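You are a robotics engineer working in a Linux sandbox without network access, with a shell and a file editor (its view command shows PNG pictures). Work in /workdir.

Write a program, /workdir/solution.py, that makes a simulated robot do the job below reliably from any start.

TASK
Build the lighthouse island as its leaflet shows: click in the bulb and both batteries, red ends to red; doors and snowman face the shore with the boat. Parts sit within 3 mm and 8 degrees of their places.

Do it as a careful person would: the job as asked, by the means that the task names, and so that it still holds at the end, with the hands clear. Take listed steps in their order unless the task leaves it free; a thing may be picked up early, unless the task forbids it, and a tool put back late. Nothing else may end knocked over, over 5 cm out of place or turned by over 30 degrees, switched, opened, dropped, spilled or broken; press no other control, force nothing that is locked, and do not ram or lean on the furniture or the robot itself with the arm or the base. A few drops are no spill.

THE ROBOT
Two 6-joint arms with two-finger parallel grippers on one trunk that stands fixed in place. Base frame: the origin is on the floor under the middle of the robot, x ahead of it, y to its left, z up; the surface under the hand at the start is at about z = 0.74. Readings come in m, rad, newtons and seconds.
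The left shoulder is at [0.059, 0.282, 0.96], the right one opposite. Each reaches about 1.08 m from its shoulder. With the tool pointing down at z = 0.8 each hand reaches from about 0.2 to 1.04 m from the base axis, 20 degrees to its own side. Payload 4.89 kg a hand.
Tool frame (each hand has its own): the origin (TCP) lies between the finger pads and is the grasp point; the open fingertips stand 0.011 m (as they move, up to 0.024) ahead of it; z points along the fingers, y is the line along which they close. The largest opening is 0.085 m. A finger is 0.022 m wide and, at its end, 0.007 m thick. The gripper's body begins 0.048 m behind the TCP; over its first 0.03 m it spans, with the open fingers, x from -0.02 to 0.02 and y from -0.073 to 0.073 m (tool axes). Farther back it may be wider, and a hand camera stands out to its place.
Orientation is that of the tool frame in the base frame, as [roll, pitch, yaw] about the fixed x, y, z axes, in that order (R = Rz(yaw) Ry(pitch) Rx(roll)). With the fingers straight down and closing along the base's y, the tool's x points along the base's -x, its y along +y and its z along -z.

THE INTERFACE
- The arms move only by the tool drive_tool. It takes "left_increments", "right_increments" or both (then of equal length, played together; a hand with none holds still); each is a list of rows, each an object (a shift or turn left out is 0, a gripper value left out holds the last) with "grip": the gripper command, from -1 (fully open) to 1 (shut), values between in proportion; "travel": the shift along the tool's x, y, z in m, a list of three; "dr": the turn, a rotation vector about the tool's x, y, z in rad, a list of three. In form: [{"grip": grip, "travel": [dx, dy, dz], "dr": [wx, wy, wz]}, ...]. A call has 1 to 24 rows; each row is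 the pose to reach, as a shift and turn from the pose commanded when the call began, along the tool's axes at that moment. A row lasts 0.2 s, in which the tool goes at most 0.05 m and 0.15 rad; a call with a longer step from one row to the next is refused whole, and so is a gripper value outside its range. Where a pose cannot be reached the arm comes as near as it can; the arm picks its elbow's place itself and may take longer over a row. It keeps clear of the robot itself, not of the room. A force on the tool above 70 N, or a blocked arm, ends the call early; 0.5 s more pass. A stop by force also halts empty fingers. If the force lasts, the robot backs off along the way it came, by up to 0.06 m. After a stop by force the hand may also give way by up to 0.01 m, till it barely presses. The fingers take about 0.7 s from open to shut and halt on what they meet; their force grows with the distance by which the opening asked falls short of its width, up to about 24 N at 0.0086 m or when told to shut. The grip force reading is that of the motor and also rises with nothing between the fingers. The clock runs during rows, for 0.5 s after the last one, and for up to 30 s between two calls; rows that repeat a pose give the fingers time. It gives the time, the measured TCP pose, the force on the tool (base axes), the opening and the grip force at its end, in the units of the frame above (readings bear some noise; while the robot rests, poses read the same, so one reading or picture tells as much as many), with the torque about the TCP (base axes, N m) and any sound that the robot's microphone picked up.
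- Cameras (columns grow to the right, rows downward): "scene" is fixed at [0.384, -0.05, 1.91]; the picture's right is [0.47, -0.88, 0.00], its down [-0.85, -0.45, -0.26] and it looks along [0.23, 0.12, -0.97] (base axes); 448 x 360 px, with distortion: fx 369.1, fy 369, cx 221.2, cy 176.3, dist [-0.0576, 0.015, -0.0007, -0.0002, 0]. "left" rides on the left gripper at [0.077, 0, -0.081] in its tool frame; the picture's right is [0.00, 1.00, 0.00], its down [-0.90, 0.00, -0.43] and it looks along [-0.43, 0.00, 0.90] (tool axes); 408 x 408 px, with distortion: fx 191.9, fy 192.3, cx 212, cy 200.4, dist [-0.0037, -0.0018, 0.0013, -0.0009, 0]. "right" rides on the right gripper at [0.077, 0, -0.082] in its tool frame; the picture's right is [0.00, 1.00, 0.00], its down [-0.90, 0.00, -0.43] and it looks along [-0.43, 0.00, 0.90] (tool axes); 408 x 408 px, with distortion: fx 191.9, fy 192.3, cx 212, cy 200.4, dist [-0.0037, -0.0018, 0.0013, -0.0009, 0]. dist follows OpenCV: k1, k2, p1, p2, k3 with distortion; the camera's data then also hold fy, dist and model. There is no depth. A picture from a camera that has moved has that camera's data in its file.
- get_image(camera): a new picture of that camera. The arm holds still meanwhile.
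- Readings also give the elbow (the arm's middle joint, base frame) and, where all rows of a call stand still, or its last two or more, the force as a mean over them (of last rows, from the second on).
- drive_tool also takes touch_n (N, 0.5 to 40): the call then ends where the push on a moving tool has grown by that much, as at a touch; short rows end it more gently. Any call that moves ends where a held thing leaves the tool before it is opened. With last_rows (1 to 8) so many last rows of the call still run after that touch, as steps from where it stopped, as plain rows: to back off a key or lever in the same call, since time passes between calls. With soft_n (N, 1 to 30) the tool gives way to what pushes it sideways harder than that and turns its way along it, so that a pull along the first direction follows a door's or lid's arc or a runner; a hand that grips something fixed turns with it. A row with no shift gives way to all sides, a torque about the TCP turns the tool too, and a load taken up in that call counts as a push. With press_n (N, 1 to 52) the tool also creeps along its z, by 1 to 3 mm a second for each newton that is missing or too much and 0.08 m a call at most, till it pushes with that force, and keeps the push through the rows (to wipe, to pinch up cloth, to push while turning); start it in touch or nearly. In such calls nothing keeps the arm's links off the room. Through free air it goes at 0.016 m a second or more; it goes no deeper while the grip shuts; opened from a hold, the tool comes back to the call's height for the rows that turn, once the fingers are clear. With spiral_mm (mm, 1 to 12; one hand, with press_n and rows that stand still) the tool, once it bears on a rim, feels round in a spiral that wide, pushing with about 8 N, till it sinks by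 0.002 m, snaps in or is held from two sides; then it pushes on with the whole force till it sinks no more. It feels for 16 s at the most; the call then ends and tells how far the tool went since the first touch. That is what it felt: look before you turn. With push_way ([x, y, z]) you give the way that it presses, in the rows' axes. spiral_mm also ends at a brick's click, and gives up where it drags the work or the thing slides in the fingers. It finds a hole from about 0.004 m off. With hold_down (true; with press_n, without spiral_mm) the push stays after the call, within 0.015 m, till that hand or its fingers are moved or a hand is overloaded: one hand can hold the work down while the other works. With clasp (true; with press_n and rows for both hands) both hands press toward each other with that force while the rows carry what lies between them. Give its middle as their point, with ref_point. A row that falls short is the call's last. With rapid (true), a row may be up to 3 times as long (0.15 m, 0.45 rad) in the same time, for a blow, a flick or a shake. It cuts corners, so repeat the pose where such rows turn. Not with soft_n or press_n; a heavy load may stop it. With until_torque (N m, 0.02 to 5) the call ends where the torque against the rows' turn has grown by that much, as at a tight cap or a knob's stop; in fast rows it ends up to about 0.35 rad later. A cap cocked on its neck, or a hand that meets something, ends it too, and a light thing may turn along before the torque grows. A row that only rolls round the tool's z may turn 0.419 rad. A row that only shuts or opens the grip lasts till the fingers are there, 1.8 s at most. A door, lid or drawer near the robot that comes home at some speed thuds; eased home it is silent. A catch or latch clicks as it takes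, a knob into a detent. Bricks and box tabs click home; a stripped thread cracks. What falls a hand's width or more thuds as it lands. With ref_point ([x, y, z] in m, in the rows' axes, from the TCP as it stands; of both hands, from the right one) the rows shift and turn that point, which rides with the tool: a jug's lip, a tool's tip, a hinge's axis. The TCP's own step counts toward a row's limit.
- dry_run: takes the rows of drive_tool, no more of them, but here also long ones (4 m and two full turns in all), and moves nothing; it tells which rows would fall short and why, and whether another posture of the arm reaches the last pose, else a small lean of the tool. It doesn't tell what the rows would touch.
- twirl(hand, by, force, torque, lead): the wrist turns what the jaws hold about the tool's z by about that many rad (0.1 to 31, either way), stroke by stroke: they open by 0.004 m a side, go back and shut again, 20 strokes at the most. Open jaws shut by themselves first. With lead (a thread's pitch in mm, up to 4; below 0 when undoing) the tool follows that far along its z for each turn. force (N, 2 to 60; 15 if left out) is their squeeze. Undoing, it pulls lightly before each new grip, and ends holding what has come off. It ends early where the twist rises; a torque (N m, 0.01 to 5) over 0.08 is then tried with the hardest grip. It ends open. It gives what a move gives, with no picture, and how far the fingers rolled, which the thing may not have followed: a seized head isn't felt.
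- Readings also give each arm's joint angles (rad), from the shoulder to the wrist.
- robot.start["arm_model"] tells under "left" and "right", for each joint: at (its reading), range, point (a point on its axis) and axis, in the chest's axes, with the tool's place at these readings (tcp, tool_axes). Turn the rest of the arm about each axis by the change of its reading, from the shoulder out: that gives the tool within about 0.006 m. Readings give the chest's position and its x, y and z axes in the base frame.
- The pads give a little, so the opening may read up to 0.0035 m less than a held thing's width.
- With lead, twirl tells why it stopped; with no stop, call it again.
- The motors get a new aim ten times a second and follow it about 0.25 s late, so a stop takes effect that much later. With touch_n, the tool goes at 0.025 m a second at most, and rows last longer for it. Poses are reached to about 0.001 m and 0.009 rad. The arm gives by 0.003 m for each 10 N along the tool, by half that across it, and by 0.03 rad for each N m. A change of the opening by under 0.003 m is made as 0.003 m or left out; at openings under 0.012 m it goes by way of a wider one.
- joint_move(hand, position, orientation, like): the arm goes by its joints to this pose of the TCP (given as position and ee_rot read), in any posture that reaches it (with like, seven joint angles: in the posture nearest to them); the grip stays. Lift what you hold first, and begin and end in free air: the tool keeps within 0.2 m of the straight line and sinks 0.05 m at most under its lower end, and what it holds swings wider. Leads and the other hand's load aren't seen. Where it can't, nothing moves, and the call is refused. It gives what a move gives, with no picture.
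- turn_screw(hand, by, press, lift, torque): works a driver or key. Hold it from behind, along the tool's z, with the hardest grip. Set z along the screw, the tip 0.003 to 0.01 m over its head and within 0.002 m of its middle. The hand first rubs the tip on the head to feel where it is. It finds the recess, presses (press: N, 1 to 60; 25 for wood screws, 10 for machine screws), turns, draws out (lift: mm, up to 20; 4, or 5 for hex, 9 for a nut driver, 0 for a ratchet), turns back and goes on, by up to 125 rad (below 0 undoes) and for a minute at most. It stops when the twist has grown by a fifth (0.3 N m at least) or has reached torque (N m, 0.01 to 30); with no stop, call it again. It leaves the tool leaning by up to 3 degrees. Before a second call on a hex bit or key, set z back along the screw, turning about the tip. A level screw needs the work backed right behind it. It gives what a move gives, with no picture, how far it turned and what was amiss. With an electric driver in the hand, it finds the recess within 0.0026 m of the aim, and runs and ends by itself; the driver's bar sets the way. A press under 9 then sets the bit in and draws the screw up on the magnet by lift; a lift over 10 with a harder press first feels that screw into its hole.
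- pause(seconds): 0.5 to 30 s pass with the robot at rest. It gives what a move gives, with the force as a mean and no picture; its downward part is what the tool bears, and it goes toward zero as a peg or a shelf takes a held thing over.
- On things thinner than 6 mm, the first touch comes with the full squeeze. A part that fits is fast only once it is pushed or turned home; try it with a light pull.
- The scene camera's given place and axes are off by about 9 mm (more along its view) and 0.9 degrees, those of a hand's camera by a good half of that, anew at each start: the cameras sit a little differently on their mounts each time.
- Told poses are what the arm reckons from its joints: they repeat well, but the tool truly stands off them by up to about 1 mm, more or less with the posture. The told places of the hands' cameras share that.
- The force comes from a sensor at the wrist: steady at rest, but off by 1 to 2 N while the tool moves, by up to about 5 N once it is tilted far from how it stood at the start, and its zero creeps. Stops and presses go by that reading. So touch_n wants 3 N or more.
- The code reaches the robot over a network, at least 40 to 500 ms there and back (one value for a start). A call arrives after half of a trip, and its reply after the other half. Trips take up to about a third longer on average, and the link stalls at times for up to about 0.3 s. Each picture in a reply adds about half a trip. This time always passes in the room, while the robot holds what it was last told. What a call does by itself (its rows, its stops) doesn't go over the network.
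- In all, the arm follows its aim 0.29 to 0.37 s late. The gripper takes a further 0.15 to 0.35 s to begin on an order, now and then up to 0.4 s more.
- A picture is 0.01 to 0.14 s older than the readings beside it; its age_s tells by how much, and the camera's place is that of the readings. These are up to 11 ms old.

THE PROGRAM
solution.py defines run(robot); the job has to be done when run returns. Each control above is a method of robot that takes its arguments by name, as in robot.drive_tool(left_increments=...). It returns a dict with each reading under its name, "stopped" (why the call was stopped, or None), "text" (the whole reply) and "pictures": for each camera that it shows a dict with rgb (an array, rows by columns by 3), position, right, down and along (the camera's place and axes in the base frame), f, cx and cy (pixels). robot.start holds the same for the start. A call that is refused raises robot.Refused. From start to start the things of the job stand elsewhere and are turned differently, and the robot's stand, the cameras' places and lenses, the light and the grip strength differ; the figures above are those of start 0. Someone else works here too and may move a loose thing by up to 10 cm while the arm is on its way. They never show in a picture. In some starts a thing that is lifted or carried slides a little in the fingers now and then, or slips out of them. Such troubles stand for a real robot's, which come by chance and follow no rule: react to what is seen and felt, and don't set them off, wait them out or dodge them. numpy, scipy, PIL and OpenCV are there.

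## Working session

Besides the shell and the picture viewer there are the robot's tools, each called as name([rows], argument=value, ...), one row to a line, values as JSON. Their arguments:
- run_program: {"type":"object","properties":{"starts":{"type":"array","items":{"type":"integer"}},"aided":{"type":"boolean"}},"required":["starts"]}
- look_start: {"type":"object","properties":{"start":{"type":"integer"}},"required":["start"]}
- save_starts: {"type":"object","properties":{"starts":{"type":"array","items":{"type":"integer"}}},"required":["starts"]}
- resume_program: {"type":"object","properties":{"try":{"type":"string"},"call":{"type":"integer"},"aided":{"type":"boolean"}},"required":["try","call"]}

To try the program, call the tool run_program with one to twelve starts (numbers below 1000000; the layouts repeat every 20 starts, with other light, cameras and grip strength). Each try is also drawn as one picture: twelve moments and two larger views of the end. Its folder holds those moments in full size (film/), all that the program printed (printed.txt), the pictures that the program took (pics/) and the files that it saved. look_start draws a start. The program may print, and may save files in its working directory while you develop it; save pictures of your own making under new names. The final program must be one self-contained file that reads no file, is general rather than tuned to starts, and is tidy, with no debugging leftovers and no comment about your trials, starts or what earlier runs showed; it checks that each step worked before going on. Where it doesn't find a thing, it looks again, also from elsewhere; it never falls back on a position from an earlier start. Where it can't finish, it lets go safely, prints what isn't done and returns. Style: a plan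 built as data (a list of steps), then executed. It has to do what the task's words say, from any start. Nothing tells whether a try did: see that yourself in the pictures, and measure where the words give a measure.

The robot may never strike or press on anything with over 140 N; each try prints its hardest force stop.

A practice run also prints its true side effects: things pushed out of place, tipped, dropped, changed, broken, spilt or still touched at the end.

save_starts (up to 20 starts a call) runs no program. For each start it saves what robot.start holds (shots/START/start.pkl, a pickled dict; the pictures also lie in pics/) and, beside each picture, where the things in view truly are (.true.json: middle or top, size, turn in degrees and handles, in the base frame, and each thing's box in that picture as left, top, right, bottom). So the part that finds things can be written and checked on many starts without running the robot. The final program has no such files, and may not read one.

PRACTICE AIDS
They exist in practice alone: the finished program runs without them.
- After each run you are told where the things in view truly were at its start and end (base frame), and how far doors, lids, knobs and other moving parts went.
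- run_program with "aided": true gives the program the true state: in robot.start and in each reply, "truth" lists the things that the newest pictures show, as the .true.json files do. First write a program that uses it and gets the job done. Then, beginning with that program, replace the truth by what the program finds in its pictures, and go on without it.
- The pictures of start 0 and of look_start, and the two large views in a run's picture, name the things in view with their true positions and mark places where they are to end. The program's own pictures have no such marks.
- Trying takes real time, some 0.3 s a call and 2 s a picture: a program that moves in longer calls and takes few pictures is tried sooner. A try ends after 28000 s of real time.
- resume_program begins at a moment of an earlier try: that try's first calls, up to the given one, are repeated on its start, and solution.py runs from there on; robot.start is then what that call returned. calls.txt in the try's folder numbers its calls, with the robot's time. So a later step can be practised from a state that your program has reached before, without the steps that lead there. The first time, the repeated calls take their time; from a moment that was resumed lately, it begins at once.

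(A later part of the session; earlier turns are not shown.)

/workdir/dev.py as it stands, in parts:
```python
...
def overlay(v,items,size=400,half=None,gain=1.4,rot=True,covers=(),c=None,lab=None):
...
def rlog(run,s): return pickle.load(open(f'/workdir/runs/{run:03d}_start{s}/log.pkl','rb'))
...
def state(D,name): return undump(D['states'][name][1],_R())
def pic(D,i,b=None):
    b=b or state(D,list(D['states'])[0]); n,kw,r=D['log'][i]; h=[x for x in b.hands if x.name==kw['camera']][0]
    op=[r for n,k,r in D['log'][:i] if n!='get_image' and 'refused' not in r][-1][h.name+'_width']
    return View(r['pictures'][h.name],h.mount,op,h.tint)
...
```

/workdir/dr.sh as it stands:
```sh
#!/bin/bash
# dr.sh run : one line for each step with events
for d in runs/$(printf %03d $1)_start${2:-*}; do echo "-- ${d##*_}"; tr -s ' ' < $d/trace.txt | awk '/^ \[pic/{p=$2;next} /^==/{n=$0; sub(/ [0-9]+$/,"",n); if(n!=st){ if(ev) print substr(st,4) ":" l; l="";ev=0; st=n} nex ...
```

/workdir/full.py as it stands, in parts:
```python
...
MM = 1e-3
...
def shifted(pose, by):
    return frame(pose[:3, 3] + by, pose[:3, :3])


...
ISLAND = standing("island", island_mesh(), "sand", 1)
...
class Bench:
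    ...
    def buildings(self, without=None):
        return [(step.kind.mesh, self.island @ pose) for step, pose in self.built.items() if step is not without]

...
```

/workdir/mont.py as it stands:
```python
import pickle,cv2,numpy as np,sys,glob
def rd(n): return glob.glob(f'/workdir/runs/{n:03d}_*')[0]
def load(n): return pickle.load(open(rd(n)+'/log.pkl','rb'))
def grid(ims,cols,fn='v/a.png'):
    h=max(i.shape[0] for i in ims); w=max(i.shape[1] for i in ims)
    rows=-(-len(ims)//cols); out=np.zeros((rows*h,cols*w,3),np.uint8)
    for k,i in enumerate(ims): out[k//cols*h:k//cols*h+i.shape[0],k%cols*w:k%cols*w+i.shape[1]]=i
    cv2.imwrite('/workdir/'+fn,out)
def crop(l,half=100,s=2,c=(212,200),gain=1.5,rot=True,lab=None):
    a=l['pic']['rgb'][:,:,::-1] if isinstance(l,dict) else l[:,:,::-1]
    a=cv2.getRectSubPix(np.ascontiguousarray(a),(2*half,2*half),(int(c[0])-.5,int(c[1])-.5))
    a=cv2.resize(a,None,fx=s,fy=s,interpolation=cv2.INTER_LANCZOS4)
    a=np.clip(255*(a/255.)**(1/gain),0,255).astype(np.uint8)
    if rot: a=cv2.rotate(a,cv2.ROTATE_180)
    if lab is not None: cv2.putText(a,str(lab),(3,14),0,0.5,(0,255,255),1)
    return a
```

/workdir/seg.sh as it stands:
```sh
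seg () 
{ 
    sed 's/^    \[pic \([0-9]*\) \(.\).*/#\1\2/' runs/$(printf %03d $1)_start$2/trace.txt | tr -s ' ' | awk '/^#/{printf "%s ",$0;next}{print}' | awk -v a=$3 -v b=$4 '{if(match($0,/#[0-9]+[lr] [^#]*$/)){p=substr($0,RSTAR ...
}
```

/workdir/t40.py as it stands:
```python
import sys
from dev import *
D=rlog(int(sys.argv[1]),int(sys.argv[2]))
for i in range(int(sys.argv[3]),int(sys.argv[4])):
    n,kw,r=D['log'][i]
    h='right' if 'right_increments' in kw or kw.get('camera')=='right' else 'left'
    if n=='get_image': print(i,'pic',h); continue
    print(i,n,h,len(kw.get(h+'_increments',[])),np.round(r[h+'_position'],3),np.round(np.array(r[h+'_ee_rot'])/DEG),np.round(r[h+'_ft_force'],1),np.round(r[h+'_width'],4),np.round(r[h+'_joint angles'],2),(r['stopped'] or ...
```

run_program(starts=[62,63,65,67,69,70,72,73])

```text
start 62: the program ran to its end; ended at 720 s after 376 calls; force stops 0; side effects: none; picture: runs/028_start62/film.png
truly, at the start (base frame, m): island base middle [0.617, -0.066, 0.761], turned -86.0 degrees; widest tower ring middle [0.426, -0.063, 0.756], turned -133.0 degrees; wide tower ring middle [0.674, 0.137, 0.756], turned -65.0 degrees; medium tower ring middle [0.467, 0.05, 0.756], turned 132.0 degrees; narrow tower ring middle [0.532, 0.131, 0.756], turned -48.0 degrees; narrowest tower ring middle [0.754, 0.345, 0.756], turned 21.0 degrees; lighthouse gallery middle [0.555, 0.239, 0.75], turned -15.0 degrees; lantern pane middle [0.432, 0.34, 0.758], turned 137.0 degrees; lantern dome middle [0.832, 0.245, 0.757], turned -131.0 degrees; keeper cottage middle [0.641, -0.275, 0.759], turned -26.0 degrees; cottage roof middle [0.634, -0.471, 0.762], turned 164.0 degrees; palm trunk middle [0.659, -0.374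, 0.776], turned -156.0 degrees; palm crown middle [0.782, -0.48, 0.754], turned 139.0 degrees; palm trunk middle [0.84, -0.331, 0.776], turned 163.0 degrees; palm crown middle [0.378, -0.318, 0.754], turned 57.0 degrees; little rowboat middle [0.784, 0.137, 0.753], turned 23.0 degrees
truly, at the end (base frame, m): island base middle [0.617, -0.066, 0.761], turned -86.0 degrees; widest tower ring middle [0.63, 0.02, 0.78], turned -87.0 degrees; wide tower ring middle [0.63, 0.019, 0.806], turned -76.0 degrees; medium tower ring middle [0.63, 0.02, 0.832], turned 122.0 degrees; narrow tower ring middle [0.63, 0.02, 0.858], turned -58.0 degrees; lighthouse gallery middle [0.63, 0.02, 0.904], turned -40.0 degrees; lantern dome middle [0.63, 0.02, 0.952], turned -157.0 degrees; keeper cottage middle [0.647, -0.087, 0.783], turned -86.0 degrees; cottage roof middle [0.647, -0.087, 0.817], turned -86.0 degrees; palm trunk middle [0.661, -0.17, 0.8], turned -137.0 degrees; palm crown middle [0.585, -0.169, 0.842], turned 172.0 degrees; palm trunk middle [0.586, -0.169, 0.8], turned -177.0 degrees; palm crown middle [0.662, -0.169, 0.842], turned 69.0 degrees; little rowboat middle [0.571, -0.071, 0.777], turned -86.0 degrees; sand snowman middle [0.567, 0.01, 0.79], turned -85.0 degrees; longish driftwood stick middle [0.56, -0.686, 0.748], turned -86.0 degrees
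The lighthouse island is built.

start 63: the program ran to its end; ended at 765 s after 401 calls; force stops 0; side effects: none; picture: runs/028_start63/film.png
truly, at the start (base frame, m): island base middle [0.675, 0.01, 0.761], turned -90.0 degrees; widest tower ring middle [0.781, 0.391, 0.756], turned 85.0 degrees; wide tower ring middle [0.678, 0.319, 0.756], turned 15.0 degrees; medium tower ring middle [0.392, 0.296, 0.756], turned -147.0 degrees; narrow tower ring middle [0.409, 0.114, 0.756], turned -148.0 degrees; narrowest tower ring middle [0.924, 0.321, 0.756], turned -163.0 degrees; lighthouse gallery middle [0.811, 0.256, 0.75], turned 153.0 degrees; lantern pane middle [0.538, 0.101, 0.758], turned -170.0 degrees; lantern dome middle [0.67, 0.236, 0.757], turned 166.0 degrees; keeper cottage middle [0.853, -0.387, 0.759], turned 53.0 degrees; cottage roof middle [0.715, -0.393, 0.762], turned -113.0 degrees; palm trunk middle [0.538, -0.129, 0.776], turned -103.0 degrees; palm crown middle [0.905, -0.272, 0.754], turned -115.0 degrees; palm trunk middle [0.496, -0.035, 0.776], turned 133.0 degrees; palm crown middle [0.736, -0.28, 0.754], turned -57.0 degrees; little rowboat middle [0.812, -0.116, 0.753], turned 89.0 degrees
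truly, at the end (base frame, m): island base middle [0.675, 0.01, 0.761], turned -90.0 degrees; widest tower ring middle [0.693, 0.095, 0.78], turned -90.0 degrees; wide tower ring middle [0.694, 0.094, 0.806], turned -14.0 degrees; medium tower ring middle [0.694, 0.094, 0.832], turned -176.0 degrees; narrow tower ring middle [0.694, 0.095, 0.858], turned -70.0 degrees; narrowest tower ring middle [0.695, 0.095, 0.884], turned -178.0 degrees; lighthouse gallery middle [0.694, 0.095, 0.904], turned 137.0 degrees; lantern pane middle [0.694, 0.095, 0.924], turned -169.0 degrees; lantern dome middle [0.693, 0.094, 0.952], turned 151.0 degrees; keeper cottage middle [0.703, -0.012, 0.783], turned -90.0 degrees; cottage roof middle [0.702, -0.012, 0.817], turned -90.0 degrees; palm trunk middle [0.637, -0.09, 0.801], turned -102.0 degrees; palm crown middle [0.711, -0.097, 0.842], turned -89.0 degrees; palm trunk middle [0.711, -0.096, 0.8], turned 134.0 degrees; palm crown middle [0.639, -0.091, 0.842], turned -38.0 degrees; little rowboat middle [0.629, 0.01, 0.777], turned -90.0 degrees
The lighthouse island is built.

start 65: the program ran to its end; ended at 832 s after 368 calls; force stops 0; side effects: none; picture: runs/028_start65/film.png
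truly, at the start (base frame, m): island base middle [0.574, -0.126, 0.761], turned -19.0 degrees; widest tower ring middle [0.694, 0.193, 0.756], turned -62.0 degrees; wide tower ring middle [0.796, 0.163, 0.756], turned 126.0 degrees; medium tower ring middle [0.715, 0.285, 0.756], turned 151.0 degrees; narrow tower ring middle [0.533, 0.07, 0.756], turned -122.0 degrees; narrowest tower ring middle [0.572, 0.245, 0.756], turned 16.0 degrees; lighthouse gallery middle [0.655, 0.087, 0.75], turned 56.0 degrees; lantern pane middle [0.986, 0.269, 0.758], turned -66.0 degrees; lantern dome middle [0.802, 0.001, 0.757], turned -5.0 degrees; keeper cottage middle [0.632, -0.302, 0.759], turned -177.0 degrees; cottage roof middle [0.65, -0.547, 0.762], turned -178.0 degrees; palm trunk middle [0.712, -0.321, 0.776], turned -164.0 degrees; palm crown middle [0.552, -0.413, 0.754], turned -76.0 degrees; palm trunk middle [0.868, -0.472, 0.776], turned 80.0 degrees; palm crown middle [0.794, -0.471, 0.754], turned 60.0 degrees; little rowboat middle [0.761, -0.378, 0.753], turned -145.0 degrees
truly, at the end (base frame, m): island base middle [0.574, -0.126, 0.761], turned -19.0 degrees; widest tower ring middle [0.5, -0.083, 0.78], turned -19.0 degrees; wide tower ring middle [0.5, -0.083, 0.806], turned 108.0 degrees; medium tower ring middle [0.501, -0.083, 0.832], turned 117.0 degrees; narrow tower ring middle [0.501, -0.083, 0.858], turned -141.0 degrees; narrowest tower ring middle [0.502, -0.084, 0.884], turned -18.0 degrees; lighthouse gallery middle [0.501, -0.084, 0.904], turned 52.0 degrees; lantern pane middle [0.501, -0.083, 0.924], turned -100.0 degrees; lantern dome middle [0.501, -0.083, 0.952], turned -9.0 degrees; keeper cottage middle [0.605, -0.107,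 0.783], turned -19.0 degrees; cottage roof middle [0.605, -0.107, 0.817], turned 161.0 degrees; palm trunk middle [0.687, -0.126, 0.8], turned -152.0 degrees; palm crown middle [0.687, -0.127, 0.842], turned -70.0 degrees; palm trunk middle [0.657, -0.194, 0.801], turned 105.0 degrees; palm crown middle [0.658, -0.193, 0.843], turned 85.0 degrees; little rowboat middle [0.56, -0.17, 0.777], turned -19.0 degrees
The lighthouse island is built.

start 67: the program ran to its end; ended at 795 s after 395 calls; force stops 0; side effects: none; picture: runs/028_start67/film.png
truly, at the start (base frame, m): island base middle [0.47, 0.004, 0.761], turned 16.0 degrees; widest tower ring middle [0.572, 0.173, 0.756], turned 68.0 degrees; wide tower ring middle [0.398, 0.188, 0.756], turned -155.0 degrees; medium tower ring middle [0.834, 0.239, 0.756], turned -120.0 degrees; narrow tower ring middle [0.425, 0.318, 0.756], turned 140.0 degrees; narrowest tower ring middle [0.715, 0.201, 0.756], turned 25.0 degrees; lighthouse gallery middle [0.74, 0.336, 0.75], turned -121.0 degrees; lantern pane middle [0.606, 0.343, 0.758], turned -27.0 degrees; lantern dome middle [0.667, 0.036, 0.757], turned -20.0 degrees; keeper cottage middle [0.829, -0.42, 0.759], turned -177.0 degrees; cottage roof middle [0.626, -0.278, 0.762], turned -156.0 degrees; palm trunk middle [0.443, -0.298, 0.776], turned -154.0 degrees; palm crown middle [0.718, -0.403, 0.754], turned 157.0 degrees; palm trunk middle [0.617, -0.395, 0.776], turned -125.0 degrees; palm crown middle [0.449, -0.456, 0.754], turned 22.0 degrees; little rowboat middle [0.699, 0.121, 0.753], turned 88.0 degrees
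truly, at the end (base frame, m): island base middle [0.47, 0.004, 0.761], turned 16.0 degrees; widest tower ring middle [0.382, -0.002, 0.78], turned 17.0 degrees; wide tower ring middle [0.383, -0.002, 0.806], turned 176.0 degrees; medium tower ring middle [0.383, -0.003, 0.832], turned -148.0 degrees; narrow tower ring middle [0.383, -0.002, 0.858], turned 97.0 degrees; narrowest tower ring middle [0.383, -0.002, 0.884], turned -4.0 degrees; lighthouse gallery middle [0.383, -0.002, 0.904], turned -165.0 degrees; lantern pane middle [0.383, -0.003, 0.924], turned -72.0 degrees; lantern dome middle [0.383, -0.003, 0.952], turned -34.0 degrees; keeper cottage middle [0.483, 0.036, 0.783], turned 16.0 degrees; cottage roof middle [0.483, 0.036, 0.817], turned -164.0 degrees; palm trunk middle [0.562, 0.067, 0.8], turned -122.0 degrees; palm crown middle [0.575, -0.005, 0.842], turned 170.0 degrees; palm trunk middle [0.576, -0.005, 0.801], turned -80.0 degrees; palm crown middle [0.562, 0.069, 0.842], turned 67.0 degrees; little rowboat middle [0.483, -0.04, 0.777], turned 16.0 degrees
The lighthouse island is built.

start 69: the program ran to its end; ended at 705 s after 362 calls; force stops 0; side effects: none; picture: runs/028_start69/film.png
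truly, at the start (base frame, m): island base middle [0.733, 0.021, 0.761], turned -88.0 degrees; widest tower ring middle [0.545, 0.327, 0.756], turned -123.0 degrees; wide tower ring middle [0.779, 0.325, 0.756], turned 166.0 degrees; medium tower ring middle [0.758, 0.423, 0.756], turned 10.0 degrees; narrow tower ring middle [0.572, 0.124, 0.756], turned -178.0 degrees; narrowest tower ring middle [0.438, 0.35, 0.756], turned -121.0 degrees; lighthouse gallery middle [0.843, 0.428, 0.75], turned 136.0 degrees; lantern pane middle [0.666, 0.369, 0.758], turned -44.0 degrees; lantern dome middle [0.555, 0.413, 0.757], turned -136.0 degrees; keeper cottage middle [0.479, -0.262, 0.759], turned 143.0 degrees; cottage roof middle [0.645, -0.402, 0.762], turned 126.0 degrees; palm trunk middle [0.888, -0.289, 0.776], turned -31.0 degrees; palm crown middle [0.846, -0.176, 0.754], turned 38.0 degrees; palm trunk middle [0.594, 0.021, 0.776], turned 81.0 degrees; palm crown middle [0.597, -0.127, 0.754], turned 135.0 degrees; little rowboat middle [0.937, -0.201, 0.753], turned 114.0 degrees
truly, at the end (base frame, m): island base middle [0.733, 0.021, 0.761], turned -88.0 degrees; widest tower ring middle [0.748, 0.107, 0.78], turned -89.0 degrees; wide tower ring middle [0.749, 0.107, 0.806], turned 153.0 degrees; medium tower ring middle [0.749, 0.107, 0.832], turned -3.0 degrees; narrow tower ring middle [0.749, 0.107, 0.858], turned -176.0 degrees; narrowest tower ring middle [0.748, 0.107, 0.884], turned -134.0 degrees; lighthouse gallery middle [0.748, 0.107, 0.904], turned 109.0 degrees; lantern pane middle [0.748, 0.107, 0.924], turned -73.0 degrees; lantern dome middle [0.749, 0.107, 0.952], turned -163.0 degrees; keeper cottage middle [0.762, 0.0, 0.783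], turned -88.0 degrees; cottage roof middle [0.761, 0.0, 0.817], turned 92.0 degrees; palm trunk middle [0.699, -0.081, 0.8], turned -13.0 degrees; palm crown middle [0.7, -0.08, 0.842], turned 67.0 degrees; palm trunk middle [0.773, -0.083, 0.8], turned 83.0 degrees; palm crown middle [0.773, -0.082, 0.842], turned 118.0 degrees; little rowboat middle [0.688, 0.019, 0.777], turned -88.0 degrees
The lighthouse island is built.

start 70: the program ran to its end; ended at 768 s after 384 calls; force stops 0; side effects: none; picture: runs/028_start70/film.png
truly, at the start (base frame, m): island base middle [0.685, 0.053, 0.761], turned -94.0 degrees; widest tower ring middle [0.483, 0.066, 0.756], turned -45.0 degrees; wide tower ring middle [0.536, 0.281, 0.756], turned -53.0 degrees; medium tower ring middle [0.776, 0.355, 0.756], turned 110.0 degrees; narrow tower ring middle [0.54, 0.162, 0.756], turned 12.0 degrees; narrowest tower ring middle [0.952, 0.368, 0.756], turned -94.0 degrees; lighthouse gallery middle [0.801, 0.251, 0.75], turned 141.0 degrees; lantern pane middle [0.714, 0.253, 0.758], turned -121.0 degrees; lantern dome middle [0.891, 0.22, 0.757], turned 18.0 degrees; keeper cottage middle [0.527, -0.173, 0.759], turned 155.0 degrees; cottage roof middle [0.711, -0.191, 0.762], turned -58.0 degrees; palm trunk middle [0.812, -0.267, 0.776], turned 117.0 degrees; palm crown middle [0.598, -0.395, 0.754], turned 131.0 degrees; palm trunk middle [0.683, -0.319, 0.776], turned 1.0 degrees; palm crown middle [0.825, -0.327, 0.754], turned -82.0 degrees; little rowboat middle [0.565, 0.009, 0.753], turned 89.0 degrees
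truly, at the end (base frame, m): island base middle [0.685, 0.053, 0.761], turned -94.0 degrees; widest tower ring middle [0.709, 0.136, 0.78], turned -93.0 degrees; wide tower ring middle [0.71, 0.136, 0.806], turned -71.0 degrees; medium tower ring middle [0.709, 0.136, 0.832], turned 91.0 degrees; narrow tower ring middle [0.709, 0.136, 0.858], turned 8.0 degrees; narrowest tower ring middle [0.709, 0.135, 0.884], turned -113.0 degrees; lighthouse gallery middle [0.709, 0.135, 0.904], turned 137.0 degrees; lantern pane middle [0.709, 0.136, 0.924], turned -139.0 degrees; lantern dome middle [0.709, 0.135, 0.952], turned 15.0 degrees; keeper cottage middle [0.711, 0.029, 0.783], turned -94.0 degrees; cottage roof middle [0.711, 0.029, 0.817], turned -93.0 degrees; palm trunk middle [0.714, -0.055, 0.8], turned 128.0 degrees; palm crown middle [0.64, -0.044, 0.843], turned 164.0 degrees; palm trunk middle [0.641, -0.044, 0.801], turned 28.0 degrees; palm crown middle [0.715, -0.056, 0.842], turned -42.0 degrees; little rowboat middle [0.639, 0.055, 0.777], turned -94.0 degrees
The lighthouse island is built.

start 72: the program ran to its end; ended at 789 s after 382 calls; force stops 0; side effects: none; picture: runs/028_start72/film.png
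truly, at the start (base frame, m): island base middle [0.68, 0.023, 0.761], turned -82.0 degrees; widest tower ring middle [0.504, 0.079, 0.756], turned 132.0 degrees; wide tower ring middle [0.783, 0.327, 0.756], turned 33.0 degrees; medium tower ring middle [0.929, 0.388, 0.756], turned 101.0 degrees; narrow tower ring middle [0.626, 0.216, 0.756], turned -70.0 degrees; narrowest tower ring middle [0.901, 0.285, 0.756], turned -108.0 degrees; lighthouse gallery middle [0.519, 0.191, 0.75], turned 15.0 degrees; lantern pane middle [0.724, 0.219, 0.758], turned -162.0 degrees; lantern dome middle [0.84, 0.159, 0.757], turned -148.0 degrees; keeper cottage middle [0.46, -0.286, 0.759], turned 93.0 degrees; cottage roof middle [0.709, -0.21, 0.762], turned -128.0 degrees; palm trunk middle [0.499, -0.18, 0.776], turned 60.0 degrees; palm crown middle [0.632, -0.402, 0.754], turned 159.0 degrees; palm trunk middle [0.561, -0.309, 0.776], turned 32.0 degrees; palm crown middle [0.847, -0.334, 0.754], turned 108.0 degrees; little rowboat middle [0.792, -0.178, 0.753], turned 89.0 degrees
truly, at the end (base frame, m): island base middle [0.68, 0.023, 0.761], turned -82.0 degrees; widest tower ring middle [0.686, 0.11, 0.78], turned -82.0 degrees; wide tower ring middle [0.687, 0.109, 0.806], turned 11.0 degrees; medium tower ring middle [0.687, 0.109, 0.832], turned 79.0 degrees; narrow tower ring middle [0.687, 0.109, 0.858], turned -77.0 degrees; narrowest tower ring middle [0.687, 0.109, 0.884], turned -130.0 degrees; lighthouse gallery middle [0.686, 0.109, 0.904], turned 8.0 degrees; lantern pane middle [0.686, 0.109, 0.924], turned -170.0 degrees; lantern dome middle [0.686, 0.109, 0.952], turned -139.0 degrees; keeper cottage middle [0.71, 0.005, 0.783], turned -82.0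 degrees; cottage roof middle [0.71, 0.004, 0.817], turned -82.0 degrees; palm trunk middle [0.73, -0.078, 0.8], turned 83.0 degrees; palm crown middle [0.654, -0.081, 0.843], turned 173.0 degrees; palm trunk middle [0.656, -0.081, 0.801], turned 56.0 degrees; palm crown middle [0.729, -0.076, 0.842], turned 124.0 degrees; little rowboat middle [0.636, 0.017, 0.779], turned -84.0 degrees
The lighthouse island is built.

start 73: the program ran to its end; ended at 874 s after 451 calls; force stops 0; side effects: none; picture: runs/028_start73/film.png
truly, at the start (base frame, m): island base middle [0.683, 0.009, 0.761], turned -92.0 degrees; widest tower ring middle [0.602, 0.316, 0.756], turned -96.0 degrees; wide tower ring middle [0.703, 0.215, 0.756], turned -132.0 degrees; medium tower ring middle [0.873, 0.389, 0.756], turned 124.0 degrees; narrow tower ring middle [0.468, 0.16, 0.756], turned -132.0 degrees; narrowest tower ring middle [0.88, 0.205, 0.756], turned 52.0 degrees; lighthouse gallery middle [0.523, 0.404, 0.75], turned 123.0 degrees; lantern pane middle [0.493, 0.251, 0.758], turned -47.0 degrees; lantern dome middle [0.871, 0.283, 0.757], turned 26.0 degrees; keeper cottage middle [0.527, -0.051, 0.759], turned -9.0 degrees; cottage roof middle [0.76, -0.275, 0.762], turned 18.0 degrees; palm trunk middle [0.514, -0.155, 0.776], turned -153.0 degrees; palm crown middle [0.659, -0.336, 0.754], turned 77.0 degrees; palm trunk middle [0.91, -0.405, 0.776], turned -129.0 degrees; palm crown middle [0.431, -0.281, 0.754], turned 74.0 degrees; little rowboat middle [0.602, -0.225, 0.753], turned -95.0 degrees
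truly, at the end (base frame, m): island base middle [0.684, 0.009, 0.761], turned -92.0 degrees; widest tower ring middle [0.705, 0.093, 0.78], turned -95.0 degrees; wide tower ring middle [0.705, 0.093, 0.806], turned -134.0 degrees; medium tower ring middle [0.705, 0.094, 0.832], turned 108.0 degrees; narrow tower ring middle [0.705, 0.093, 0.858], turned -134.0 degrees; narrowest tower ring middle [0.705, 0.093, 0.884], turned 35.0 degrees; lighthouse gallery middle [0.705, 0.094, 0.904], turned 91.0 degrees; lantern pane middle [0.704, 0.093, 0.924], turned -63.0 degrees; lantern dome middle [0.704, 0.093, 0.952], turned 9.0 degrees; keeper cottage middle [0.71, -0.015, 0.783], turned -92.0 degrees; cottage roof middle [0.71, -0.015, 0.817], turned 88.0 degrees; palm trunk middle [0.715, -0.099, 0.8], turned -140.0 degrees; palm crown middle [0.715, -0.098, 0.842], turned 114.0 degrees; palm trunk middle [0.642, -0.09, 0.801], turned -101.0 degrees; palm crown middle [0.643, -0.089, 0.842], turned 62.0 degrees; little rowboat middle [0.638, 0.009, 0.777], turned -93.0 degrees
The lighthouse island is built.
```

```bash
cd /workdir && ./dr.sh 28 "*" 220 10; ls runs/028_start72 runs/028_start72/film | head -40
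```

```text
-- start62
boat: ST(0d,0.45) |r0 0.45 s s s s
-- start63
narrow ring: |r0 0.74 <narrow ring slipped out of the fingers #176> |r0 0.78
bulb: |r0 0.75 SLID0.28
front palm trunk: |r0 0.72 s s s
back palm crown: |r0 0.69 <back palm crown has turned in the fingers #310> |r0 0.72
-- start65
front battery: |r0 0.72 s s
front palm trunk: |r0 0.69 s s
-- start67
back palm trunk: |r0 0.66 s s s s s s s s s s
-- start69
-- start70
front battery: |r0 0.76 <battery is not as it was seen #76> ST(0d,0.56) |r0 0.56
-- start72
dome: |r0 0.81 <dome slipped out of the fingers #262> |r0 0.75
front palm crown: |r0 0.72 SLID0.13
-- start73
back battery: |r0 0.68 s s s s s s s SLID0.05 <back battery has turned in the fingers #87> ST(0d,0.68) |r0 0.68
medium ring: |r0 0.72 <medium ring slipped out of the fingers #219> ST(0d,0.72) |r0 0.72
narrow ring: ST(0d,0.28) |r0 0.74
runs/028_start72:
calls.txt
film
film.png
log.pkl
pics
printed.txt
solution.py
trace.txt

runs/028_start72/film:
00_0s.png
01_22s.png
02_71s.png
03_99s.png
04_149s.png
05_185s.png
06_256s.png
07_322s.png
08_448s.png
09_557s.png
10_731s.png
11_789s.png
```

```bash
cd /workdir && . ./seg.sh; grep -n "^==" runs/028_start72/trace.txt | tail -4; tail -32 runs/028_start72/trace.txt | tr -s ' ' | cut -c1-170
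```

```text
405:== back palm crown 371
408:== front palm crown 374
411:== snowman 376
416:== boat 379
held [ 0.17 0.23 -0.05] 0.78
 [pic 360 right]
load 0.6
island [-1.1 -0.57] -0.62 0.54
 [pic 363 right]
load 0.48
set boat 0 3.91 [0.08 0.3 ] [ 0.2 -0.5 0.1] True False -9.98 [0. 0.]
 [pic 366 right]
island [0.07 0.29] 0.23 0.73
check boat [0.18 0.4 0.97] 0.49
== roof 366
 [pic 368 right]
check roof [-0.3 0.92 0.25] 0.85
== dome 368
 [pic 371 left]
check dome [ 0.61 -0.19 0. ] 0.75
== back palm crown 371
 [pic 374 right]
check back palm crown [-0.25 0.1 0.03] 0.83
== front palm crown 374
 [pic 376 right]
check front palm crown [-0.18 -0.11 0.06] 0.78
== snowman 376
 [pic 379 left]
island [ 1.33 -1.27] 0.33 0.63
check snowman [-2.06 -0.06 -0. ] 0.72
front snowman 1.1 0.43 1.
== boat 379
 [pic 381 left]
island [-0.74 1.91] -0.03 0.49
check boat [-0.68 -0.15 -1.55] 0.46
PRINT The lighthouse island is built.
```

View /workdir/runs/028_start72/film.png

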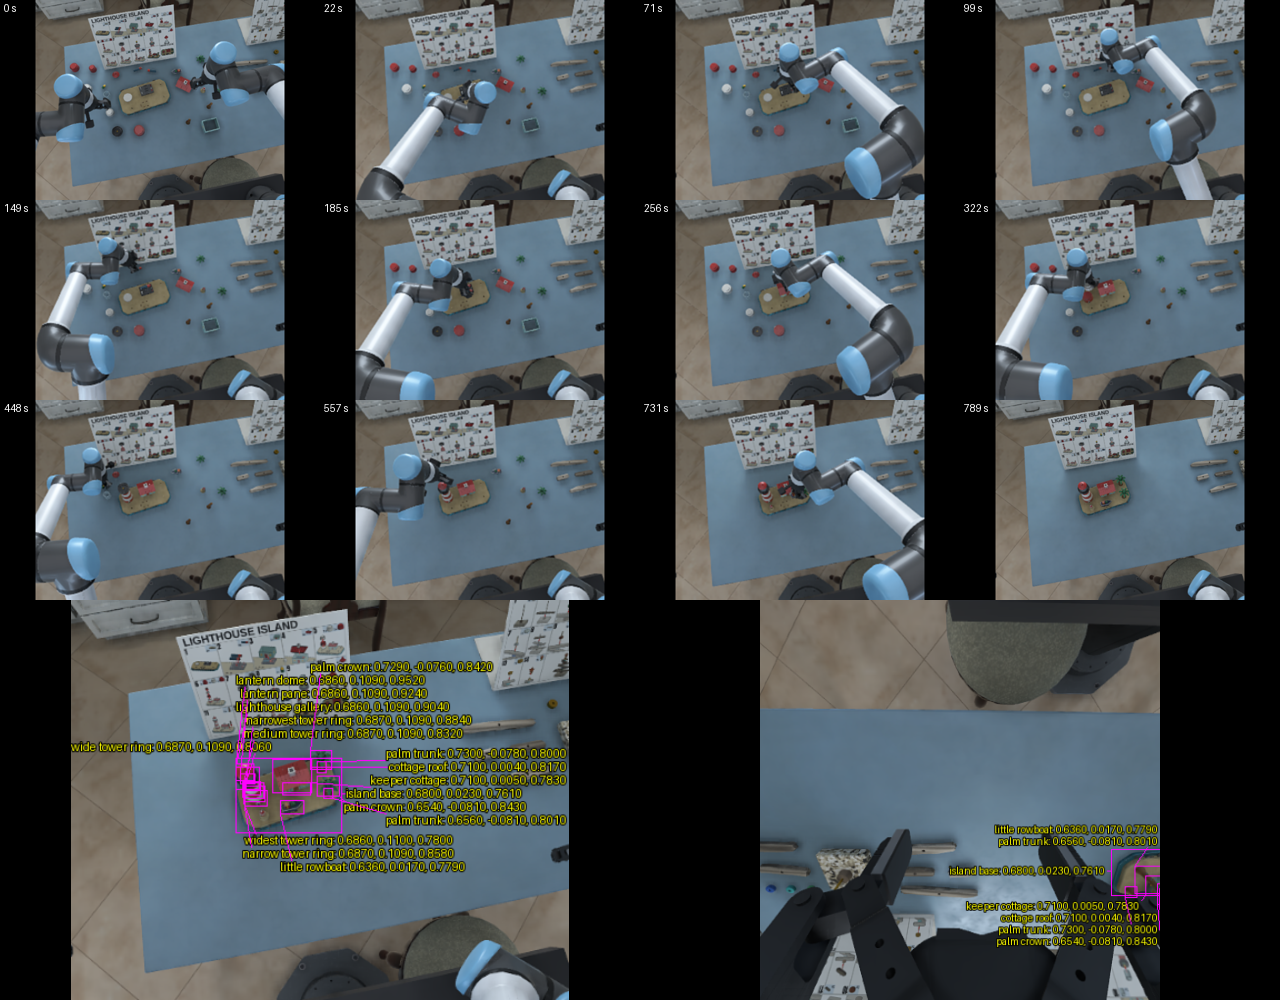

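```bash
cd /workdir && cat cr.py; python cr.py 0.05 28:72:363,366,381:0.636,0.017,0.777; python t40.py 28 72 359 367
```

```text
# cr.py half run:start:i,j:x,y[,z] ... crops round a world point (with the bench's loose things overlaid if OV=1)
import sys,os
from dev import *
out=[]; half=int(sys.argv[1])
for spec in sys.argv[2:]:
    r,s,ii,p=spec.split(':'); D=rlog(int(r),int(s)); p=np.array([*map(float,p.split(',')),0.755][:3]); S=sorted([(v[0],k) for k,v in D['states'].items() if v])
    for i in ii.split(','):
        i=pics(D,int(i),int(i)+30)[0]; b=state(D,([k for j,k in S if j>=i]+[S[-1][1]])[0]); v=pic(D,i,b)
        items=[t.body for t in b.bench.loose+b.bench.mistaken[-1:] if np.linalg.norm(t.spot[:2,3]-p[:2])<0.04] if os.environ.get('OV') else []
        out.append(overlay(v,items,330,half=half,c=np.clip(np.round(v.pixels(p)),half//2,408-half//2).astype(int),lab=f'{s}#{i}',covers=b.bench.fixtures()))
grid(out,min(4,len(out)))
359 drive_tool right 7 [ 0.64  -0.016  0.808] [180. -10.  98.] [ 0.2 -1.   0. ] 0.0248 [0.36 0.69 0.   1.56 2.3  1.4  1.79] 
360 pic right
361 drive_tool right 6 [0.633 0.021 0.818] [180. -10.  98.] [ 0.  -0.7  0. ] 0.0248 [0.41 0.7  0.   1.51 2.26 1.4  1.85] 
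362 drive_tool right 23 [0.634 0.021 0.8  ] [180. -10.  98.] [ 0.2 -0.5  0.1] 0.0248 [0.41 0.73 0.   1.52 2.3  1.4  1.85] stopped in row 21 (right hand): the force on the tool change
363 pic right
364 drive_tool right 1 [0.634 0.021 0.8  ] [180. -10.  98.] [ 0.6 -0.6  0.2] 0.0332 [0.41 0.73 0.   1.52 2.3  1.4  1.85] 
365 drive_tool right 10 [0.639 0.007 0.86 ] [-180.   20.  113.] [-0.3 -0.4  1.6] 0.0852 [0.56 0.73 0.   1.32 2.   1.92 1.75] 
366 pic rightTraceback (most recent call last):
  File "/workdir/cr.py", line 4, in <module>
    out=[]; half=int(sys.argv[1])
                 ~~~^^^^^^^^^^^^^
ValueError: invalid literal for int() with base 10: '0.05'
```

```bash
cd /workdir && python cr.py 60 28:72:363,366,381:0.636,0.017,0.777; cat dev.py | head -70
```

```text
# offline helpers on top of full.py
from full import *
import pickle,glob,json
from mont import grid,crop,load
np.set_printoptions(precision=3,suppress=True,linewidth=160)
def overlay(v,items,size=400,half=None,gain=1.4,rot=True,covers=(),c=None,lab=None):
    us=[];U=[]
    for m,T in items:
        us.append(v.outline(m,T,covers,spacing=2).pixels); U.append(v.pixels(apply(T,m.points)))
    if c is None:
        U=np.concatenate(U); c=np.round((U.min(0)+U.max(0))/2).astype(int)
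        if half is None: half=min(260,int((U.max(0)-U.min(0)).max()/2*1.2+8))
    s=size/(2*half+1)
    a=cv2.getRectSubPix(np.ascontiguousarray(v.rgb[:,:,::-1].astype(np.uint8)),(2*half+1,2*half+1),(float(c[0]),float(c[1])))
    a=cv2.resize(a,(size,size),interpolation=cv2.INTER_LANCZOS4); a=np.clip(255*(a/255.)**(1/gain),0,255).astype(np.uint8)
    for u in us:
        for p in (u-c+half+0.5)*s-0.5: cv2.circle(a,tuple(np.round(p*16).astype(int).tolist()),9,(0,255,255),-1,cv2.LINE_AA,4)
    a=cv2.rotate(a,cv2.ROTATE_180) if rot else a
    if lab is not None: cv2.putText(a,str(lab),(3,14),0,0.45,(255,255,255),1)
    return a
M0=dict(left=twist(np.array([-5.71,-1.55,-.87,4.8,3.3,10.8])*1e-3),right=twist(np.array([3.15,5.16,-4.68,5.8,7.3,3.3])*1e-3))
def P(x,y,w=0,z=740): return frame(np.array([x,y,z])*MM,yaw=w*DEG)
K0=dict(base=(ISLAND,P(646.3,70.7,44.7)),r1=(WIDEST,P(581.3,403.9)),r2=(WIDE,P(953.5,420.9)),r3=(MEDIUM,P(666.5,462)),r4=(NARROW,P(506.6,320.6)),r5=(NARROWEST,P(849.4,213.6)),gal=(GALLERY,P(762.6,363.9)),dome=(DOME,P(841.9,401.2)),pane=(PANE,P(927.3,317.5)),cot=(COTTAGE,P(639.9,-185.1,161.3)),roof=(ROOF,P(745.2,-168.5,-97.2)),trunk=(TRUNK,P(784.1,-371.7)),snow=(SNOWMAN,P(852.6,-225.1,142)),boat=(BOAT,P(866.9,-118.1,84.1)),bat=(BATTERY,P(838.6,27.6,76.3)),bulb=(BULB,P(886.1,-39.8,165.9)),crown=(CROWN,P(659.8,-299.5,-154.4)))
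def rlog(run,s): return pickle.load(open(f'/workdir/runs/{run:03d}_start{s}/log.pkl','rb'))
def views_of(D,mounts=None):
    st=D['log'][0][2]; tint={h:View(st['pictures'][h],np.eye(4),OPEN).tint for h in ('left','right')}; out=[]
    for tag,h,i in D['views']:
        v=View(D['log'][i][2]['pictures'][h],np.eye(4) if mounts is None else mounts[h],OPEN,tint[h]); v.tag,v.hand,v.truth=tag,h,D['log'][i][2].get('truth'); out.append(v)
    return out
def show(v,size=300): return cv2.resize(cv2.rotate(v.rgb[:,:,::-1].astype(np.uint8),cv2.ROTATE_180),(size,size),interpolation=cv2.INTER_AREA)
NAMES={'widest tower ring':WIDEST,'wide tower ring':WIDE,'medium tower ring':MEDIUM,'narrow tower ring':NARROW,'narrowest tower ring':NARROWEST,'lighthouse gallery':GALLERY,'lantern pane':PANE,'lantern dome':DOME,'keeper cottage':COTTAGE,'cottage roof':ROOF,'palm trunk':TRUNK,'palm crown':CROWN,'little rowboat':BOAT,'beacon bulb':BULB,'sand snowman':SNOWMAN}
def prepared(run,s):
    D=rlog(run,s); V=views_of(D); O=V[:3]; b=Bench()
    places=[v.on_level([p],TABLE)[0] for v in O for p,_ in seeds(v,'sand',6)[:2]]
    sc,I=find_large(O,ISLAND,[p for p in places if abs(p[1])<.6 and p[0]<1.1],np.arange(12)*30*DEG)
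    sl,Lf=find_large(O[1:],LEAFLET,[np.array([x,y,TABLE]) for x in (.7,.85,1.0) for y in (-.15,.15)],np.array([-10,0,10])*DEG)
    for h in ('left','right'):
        M,I=calibrate([v for v in V if v.hand==h and v.tag=='cal'],I)
        for v in V:
            if v.hand==h: v.mount(M)
    b.island=I; b.leaflet=refine(LEAFLET.mesh,Lf,O,[.02,.02,0,0,0,.1],reaches=(10,8,6,4,3,2))
    return b,V
from devlog import undump
class _R: pass
def state(D,name): return undump(D['states'][name][1],_R())
def pic(D,i,b=None):
    b=b or state(D,list(D['states'])[0]); n,kw,r=D['log'][i]; h=[x for x in b.hands if x.name==kw['camera']][0]
    op=[r for n,k,r in D['log'][:i] if n!='get_image' and 'refused' not in r][-1][h.name+'_width']
    return View(r['pictures'][h.name],h.mount,op,h.tint)
def pics(D,a,b): return [i for i in range(a,min(b+1,len(D['log']))) if D['log'][i][0]=='get_image']
def calls(D,a,b):
    for i,(n,kw,r) in enumerate(D['log']):
        if a<=i<=b:
            if n!='drive_tool' or 'refused' in r: print(i,n,r.get('refused','')); continue
            k=[k for k in kw if 'increments' in k][0]; h=k.split('_')[0]
            print(i,h[0],len(kw[k]),(np.array(kw[k][-1]['travel'])*1e3).round(1),{a:b for a,b in kw.items() if a!=k},r['clock'],(np.array(r[h+'_position'])*1e3).round(1),r[h+'_ft_force'],r[h+'_ft_torque'],r[h+'_width'],(r['stopped'] or '')[:60],r['text'].split('heard')[1][:30] if 'heard' in r['text'] else '')
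```

View /workdir/v/a.png

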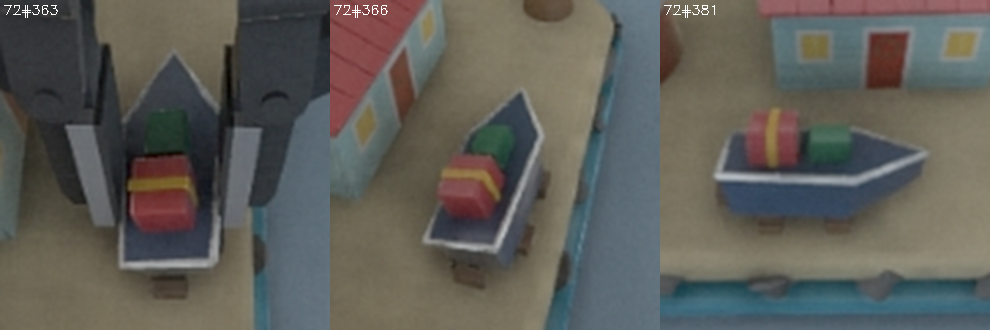

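```bash
cd /workdir && for r in 017 018 021 022 027 028; do for d in runs/${r}_start*; do grep -h "^set boat" $d/trace.txt | tr -s ' ' | awk -v d=${d##*/} '{l=l" "$4} END{if(l) printf "%s:%s; ", d, l}'; done; done | sed 's/_start/./g'; echo; . ./seg.sh; echo 62; grep -A22 "^== boat" runs/028_start62/trace.txt | grep -v pic | tr -s ' ' | head -24 | cut -c1-120; echo 67; awk '/^== back palm trunk/{f=1} /^== front palm trunk/{f=0} f' runs/028_start67/trace.txt | grep -v "pic\|^load" | tr -s ' ' | cut -c1-120
```

```text
017.10: -0.21; 017.12: -0.07; 017.13: 3.46 3.52 3.51 3.51 -0.11; 017.15: 5.95 -0.03; 017.17: 0.16; 017.18: 3.76 4.07 4.03 3.66 4.14 3.88 3.65 3.24 4.12 4.4 2.83; 017.19: -0.39; 017.7: 0.17; 017.8: 0.25; 017.9: 6.11 6.16 6.13 0.32; 018.21: 0.04; 018.23: -0.05; 018.25: -0.01; 018.31: 6.33 0.26; 018.36: 0.18; 021.14: -0.34; 021.20: 0.2; 021.22: 9.69 14. 9.77 9.84 9.64 14.37 9.74 13.97 9.8 9.82 14.51; 021.34: 0.06; 022.0: 0.14; 022.2: 0.11; 022.3: 0.37; 022.5: 5.19 5.62 5.29 -0.39; 027.11: 0.01; 027.4: -0.27; 027.6: -0.21; 028.62: 5.8 5.59 5.68 -0.22; 028.63: 0.05; 028.65: 0.02; 028.67: 0.; 028.69: 0.66; 028.70: -0.09; 028.72: 3.91; 028.73: -0.2; 
62
== boat 331
lag 0 [-1.96 -1.79 1.04] [ 0.19 -0.13 0.37]
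lag 0 [1.6 0.28 0.08] [0.17 0.1 0.3 ]
study boat 3 0 [0.78 0.14 0.74] 0. 0.45
thing 0 [0.78 0.14 0.74] 0.45
route left 5.82 24.19 -10. 0. 14.
refind boat 0.53 [-0.32 -0.03] 0.01
gripped boat 25.3 [-0.37 -1.17 0.54] [ 0.3 -0.3 -0.1]
held [-0.01 0.34 -1.04] 0.6
load 0.78
island [-0.47 -0.83] -0.28 0.59
load 0.81
set boat 0 5.8 [-0.37 -0.63] [0. 0.1 0.4] True False -9.87 [0. 0.]
load 0.81
set boat 1 5.59 [ 0.12 -0.52] [-0.2 0.1 0.4] True False -9.87 [0. 1.2]
--
== boat 373
island [-0.63 -0.02] -0.08 0.54
check boat [-0.04 0.4 0.24] 0.76
PRINT The lighthouse island is built.
67
== back palm trunk 262
thing 0 [ 0.45 -0.3 0.74] 0.66
route right 0.42 45. -0. 0. 14.
refind palm trunk 0.67 [-0.86 0.24] 0.
gripped palm trunk 12.7 [-0.26 0.25 0.02] [-0.5 -0.1 0. ]
held [ 0.49 -0.37 0. ] 0.84
island [-3. 0.7] -0.27 0.64
set back palm trunk 0 8.54 [-0.08 -0.16] [-0.3 -0.2 1.3] True False 0.31 [0. 0.]
set back palm trunk 1 8.72 [-0.67 0.18] [-0.7 0.3 1.4] True False 0.31 [-1.3 0. ]
set back palm trunk 2 8.81 [ 0.1 -0.36] [-0.7 -0.1 0.5] True False 0.31 [1.3 0. ]
set back palm trunk 3 8.72 [0.29 0.02] [-0.7 -0.1 0.1] True False 0.31 [0. 1.2]
set back palm trunk 4 8.82 [-0.22 -0.19] [-0.6 0. 0.5] True False 0.31 [ 0. -1.2]
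island [0.29 0.62] -0.11 0.58
set back palm trunk 0 8.92 [-0.1 0.52] [0.3 0.1 0.2] True False 0.31 [-2.6 0. ]
set back palm trunk 1 8.74 [0.02 0.11] [-0.2 0.3 -0.1] True False 0.31 [2.6 0. ]
set back palm trunk 2 8.82 [0.38 0.05] [-0.2 -0.1 0.3] True False 0.31 [1.5 1.6]
set back palm trunk 3 8.79 [-0.15 0.37] [-0.3 0.3 0.2] True False 0.31 [-1.5 -1.6]
set back palm trunk 4 -0.09 [ 0.39 -0.25] [ 0.1 0. -0.5] True False 0.31 [ 1.5 -1.6]
island [2.92 0.33] -0.16 0.72
check back palm trunk [0.16 0.29 0. ] 0.82
```

```bash
cd /workdir && echo 73; awk '/^== back battery/{f=1} /^== front battery/{f=0} f' runs/028_start73/trace.txt | grep -v "pic" | tr -s ' ' | cut -c1-120 | head -50; for s in 62 63 65 67 69 70 72 73; do grep ^mount runs/028_start$s/trace.txt | tr -s ' '; done
```

```text
73
== back battery 48
thing 0 [ 0.85 -0. 0.74] 0.68
route right 6.7 72.44 20. 0. 14.
refind battery 0.61 [-0.82 -0.44] 0.67
gripped battery 13.6 [ 0.23 -0.53 -0.22] [-1.4 -0.6 -1.5]
held [ 0.08 -0.03 -0.11] 0.76
load 0.65
island [-0.07 -0.07] 0.02 0.75
load 0.49
set back battery 0 4.72 [ 0.17 -0.45] [-0.3 -1.2 1.9] True False 20.37 [0. 0.]
load 0.59
set back battery 1 6.18 [-0.31 -0.18] [-1.4 -0.3 2.2] True False 20.37 [-1.3 0. ]
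load 0.47
set back battery 2 3.92 [-0.01 0.84] [-0.8 0.5 0.6] True False 20.37 [1.3 0. ]
load 0.51
set back battery 3 4.42 [-0.55 -0.46] [-0.8 -0.3 1.2] True False 20.37 [0. 1.2]
load 0.47
set back battery 4 4.03 [ 0.77 -0.5 ] [-0.1 0. 2.3] True False 20.37 [ 0. -1.2]
load 0.68
island [ 0.24 -0.27] -0.01 0.78
load 0.52
set back battery 0 6.39 [ 0.19 -0.09] [-0.1 -0.2 1.7] True False 20.37 [-2.6 0. ]
load 0.59
set back battery 1 12.07 [0.29 0.51] [-1.3 0.7 1.5] True False 20.37 [2.6 0. ]
load 0.55
island [0.07 0.06] -0.05 0.7
load 0.41
set back battery 0 3.67 [-0.67 1.06] [-1.6 0.7 1.8] True False 20.37 [1.5 1.6]
load 0.46
 SLID 0.05 [ 0.65 -2.11 7.32]
PRINT back battery: the back battery has turned in the fingers
TROUBLE the back battery has turned in the fingers
bare 289 1.
load 0.88
put down battery [0.53 0.05] 0.04 27.73 [-1.5 0.1 2.4]
study battery 3 0 [0.53 0.05 0.74] 0. 0.68
thing 0 [0.53 0.05 0.74] 0.68
route right 5.96 89.91 -0. 0. 14.
refind battery 0.66 [0.19 0.32] 0.15
gripped battery 13.6 [ 0.07 -0.11 0.1 ] [-0.8 -0.3 0.6]
held [0.01 0.02 0.04] 0.74
load 0.82
island [-0.27 0.48] -0.03 0.72
load 0.78
set back battery 0 0.34 [ 0.05 -0.23] [-0.2 -0.7 0.5] True False 0.04 [0. 0.]
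touch [-0.27 0.02 4.97] [0.2 0.1 1.6] False
press [ 0.33 0.02 -0.03] [ 1.6 -1.8 6.7] True
lag 0 [-0.2 0.38 4.23] [-0.32 -0.11 0.11]
lag 1 [-0.11 0.27 4.03] [-0.38 -0.12 0.16]
island [0.18 0.08] -0.01 0.75
mount left [ 1.45 -1.99 5.08 6.31 -3.9 -10.48] [0.69 0.65 0.63 0.71]
mount right [ -0.41 6.7 0.55 -2.55 3.31 -10.96] [0.79 0.65 0.67 0.71]
mount left [ 2.52 1.27 -9.32 -4.19 0.52 -10.11] [0.77 0.57 0.66 0.7 ]
mount right [-0.53 5.89 2.11 0.68 -4.7 -0.02] [0.69 0.66 0.59 0.7 ]
mount left [ -4.27 -3.99 -0.53 -11.35 -1.98 11.07] [0.65 0.67 0.74 0.66]
mount right [ 0.11 -4.09 13.93 -6.33 -4.93 3.24] [0.65 0.75 0.74 0.65]
mount left [-0.57 1.3 0.67 -4.59 7.03 -5.45] [0.69 0.72 0.76 0.68]
mount right [ 3.77 0.96 -8.77 -9.21 -0.95 2.34] [0.63 0.59 0.73 0.67]
mount left [ 0.47 -0.6 1.88 3.25 15.87 -2.78] [0.76 0.6 0.63 0.71]
mount right [ 1.17 -4.2 -1.11 12.73 -2.55 -5.3 ] [0.74 0.6 0.68 0.69]
mount left [-2.24 -0.95 -0.2 1.03 -5.2 -0.95] [0.75 0.61 0.63 0.67]
mount right [-4.05 -0.22 -2.15 11.85 7.51 4.7 ] [0.64 0.63 0.69 0.71]
mount left [ 4.93 -2.07 1.16 -3.52 7.48 3.41] [0.73 0.59 0.65 0.73]
mount right [ -4.96 -0.33 -7.09 -10.35 -0.74 -14.17] [0.69 0.57 0.73 0.66]
mount left [-2.48 -1.34 0.34 6.73 10.21 -1.82] [0.71 0.55 0.6 0.64]
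mount right [-0.12 -1.49 -2.69 3.62 -6.23 -0.96] [0.68 0.58 0.67 0.68]
```

```bash
cd /workdir && . ./seg.sh; seg 28 67 262 275 | head -12; seg 28 62 331 365 | grep -i "island\|set" | head; cat > t60.py <<'E'
import sys
from dev import *
out=[]
def one(run,s,i,st,dx):
    D=rlog(run,s); b=state(D,st); v=pic(D,i,b); B=b.bench
    hand=[h for h in b.hands if h.name==D['log'][i][1]['camera']][0]
    I0=B.island
    I=shifted(I0,np.array(dx)*MM)
    return overlay(v,[(ISLAND.mesh,I)],640,half=150,c=np.array([204,200]),covers=B.buildings(),lab=f'{s}#{i} {dx}')
if __name__=='__main__':
    r,s,i=map(int,sys.argv[1:4])
    grid([one(r,s,i,sys.argv[4],(0,0,0)),one(r,s,i,sys.argv[4],tuple(map(float,sys.argv[5:8])))],2)
E
```

```text
#262l check dome [ 0.26 -0.69 0. ] 0.84
== back palm trunk 262
thing 0 [ 0.45 -0.3 0.74] 0.66
route right 0.42 45. -0. 0. 14.
#265r refind palm trunk 0.67 [-0.86 0.24] 0.
gripped palm trunk 12.7 [-0.26 0.25 0.02] [-0.5 -0.1 0. ]
#268r held [ 0.49 -0.37 0. ] 0.84
#270r load 0.88
island [-3. 0.7] -0.27 0.64
#273r load 0.87
set back palm trunk 0 8.54 [-0.08 -0.16] [-0.3 -0.2 1.3] True False 0.31 [0. 0.]
#331r island [-0.24 -0. ] -0.09 0.5
island [-0.47 -0.83] -0.28 0.59
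set boat 0 5.8 [-0.37 -0.63] [0. 0.1 0.4] True False -9.87 [0. 0.]
set boat 1 5.59 [ 0.12 -0.52] [-0.2 0.1 0.4] True False -9.87 [0. 1.2]
set boat 2 5.68 [-0.29 -0.31] [0.4 0. 0.4] True False -9.87 [ 0. -1.2]
set boat 3 -0.22 [0.18 0.03] [-0.5 0.4 0.6] True False -9.87 [1.3 0. ]
#362l island [0.68 0.36] 0.61 0.64
```

```bash
cd /workdir && python t60.py 28 67 270 @262 -3 0.7 0
```

```text
(no output)
```

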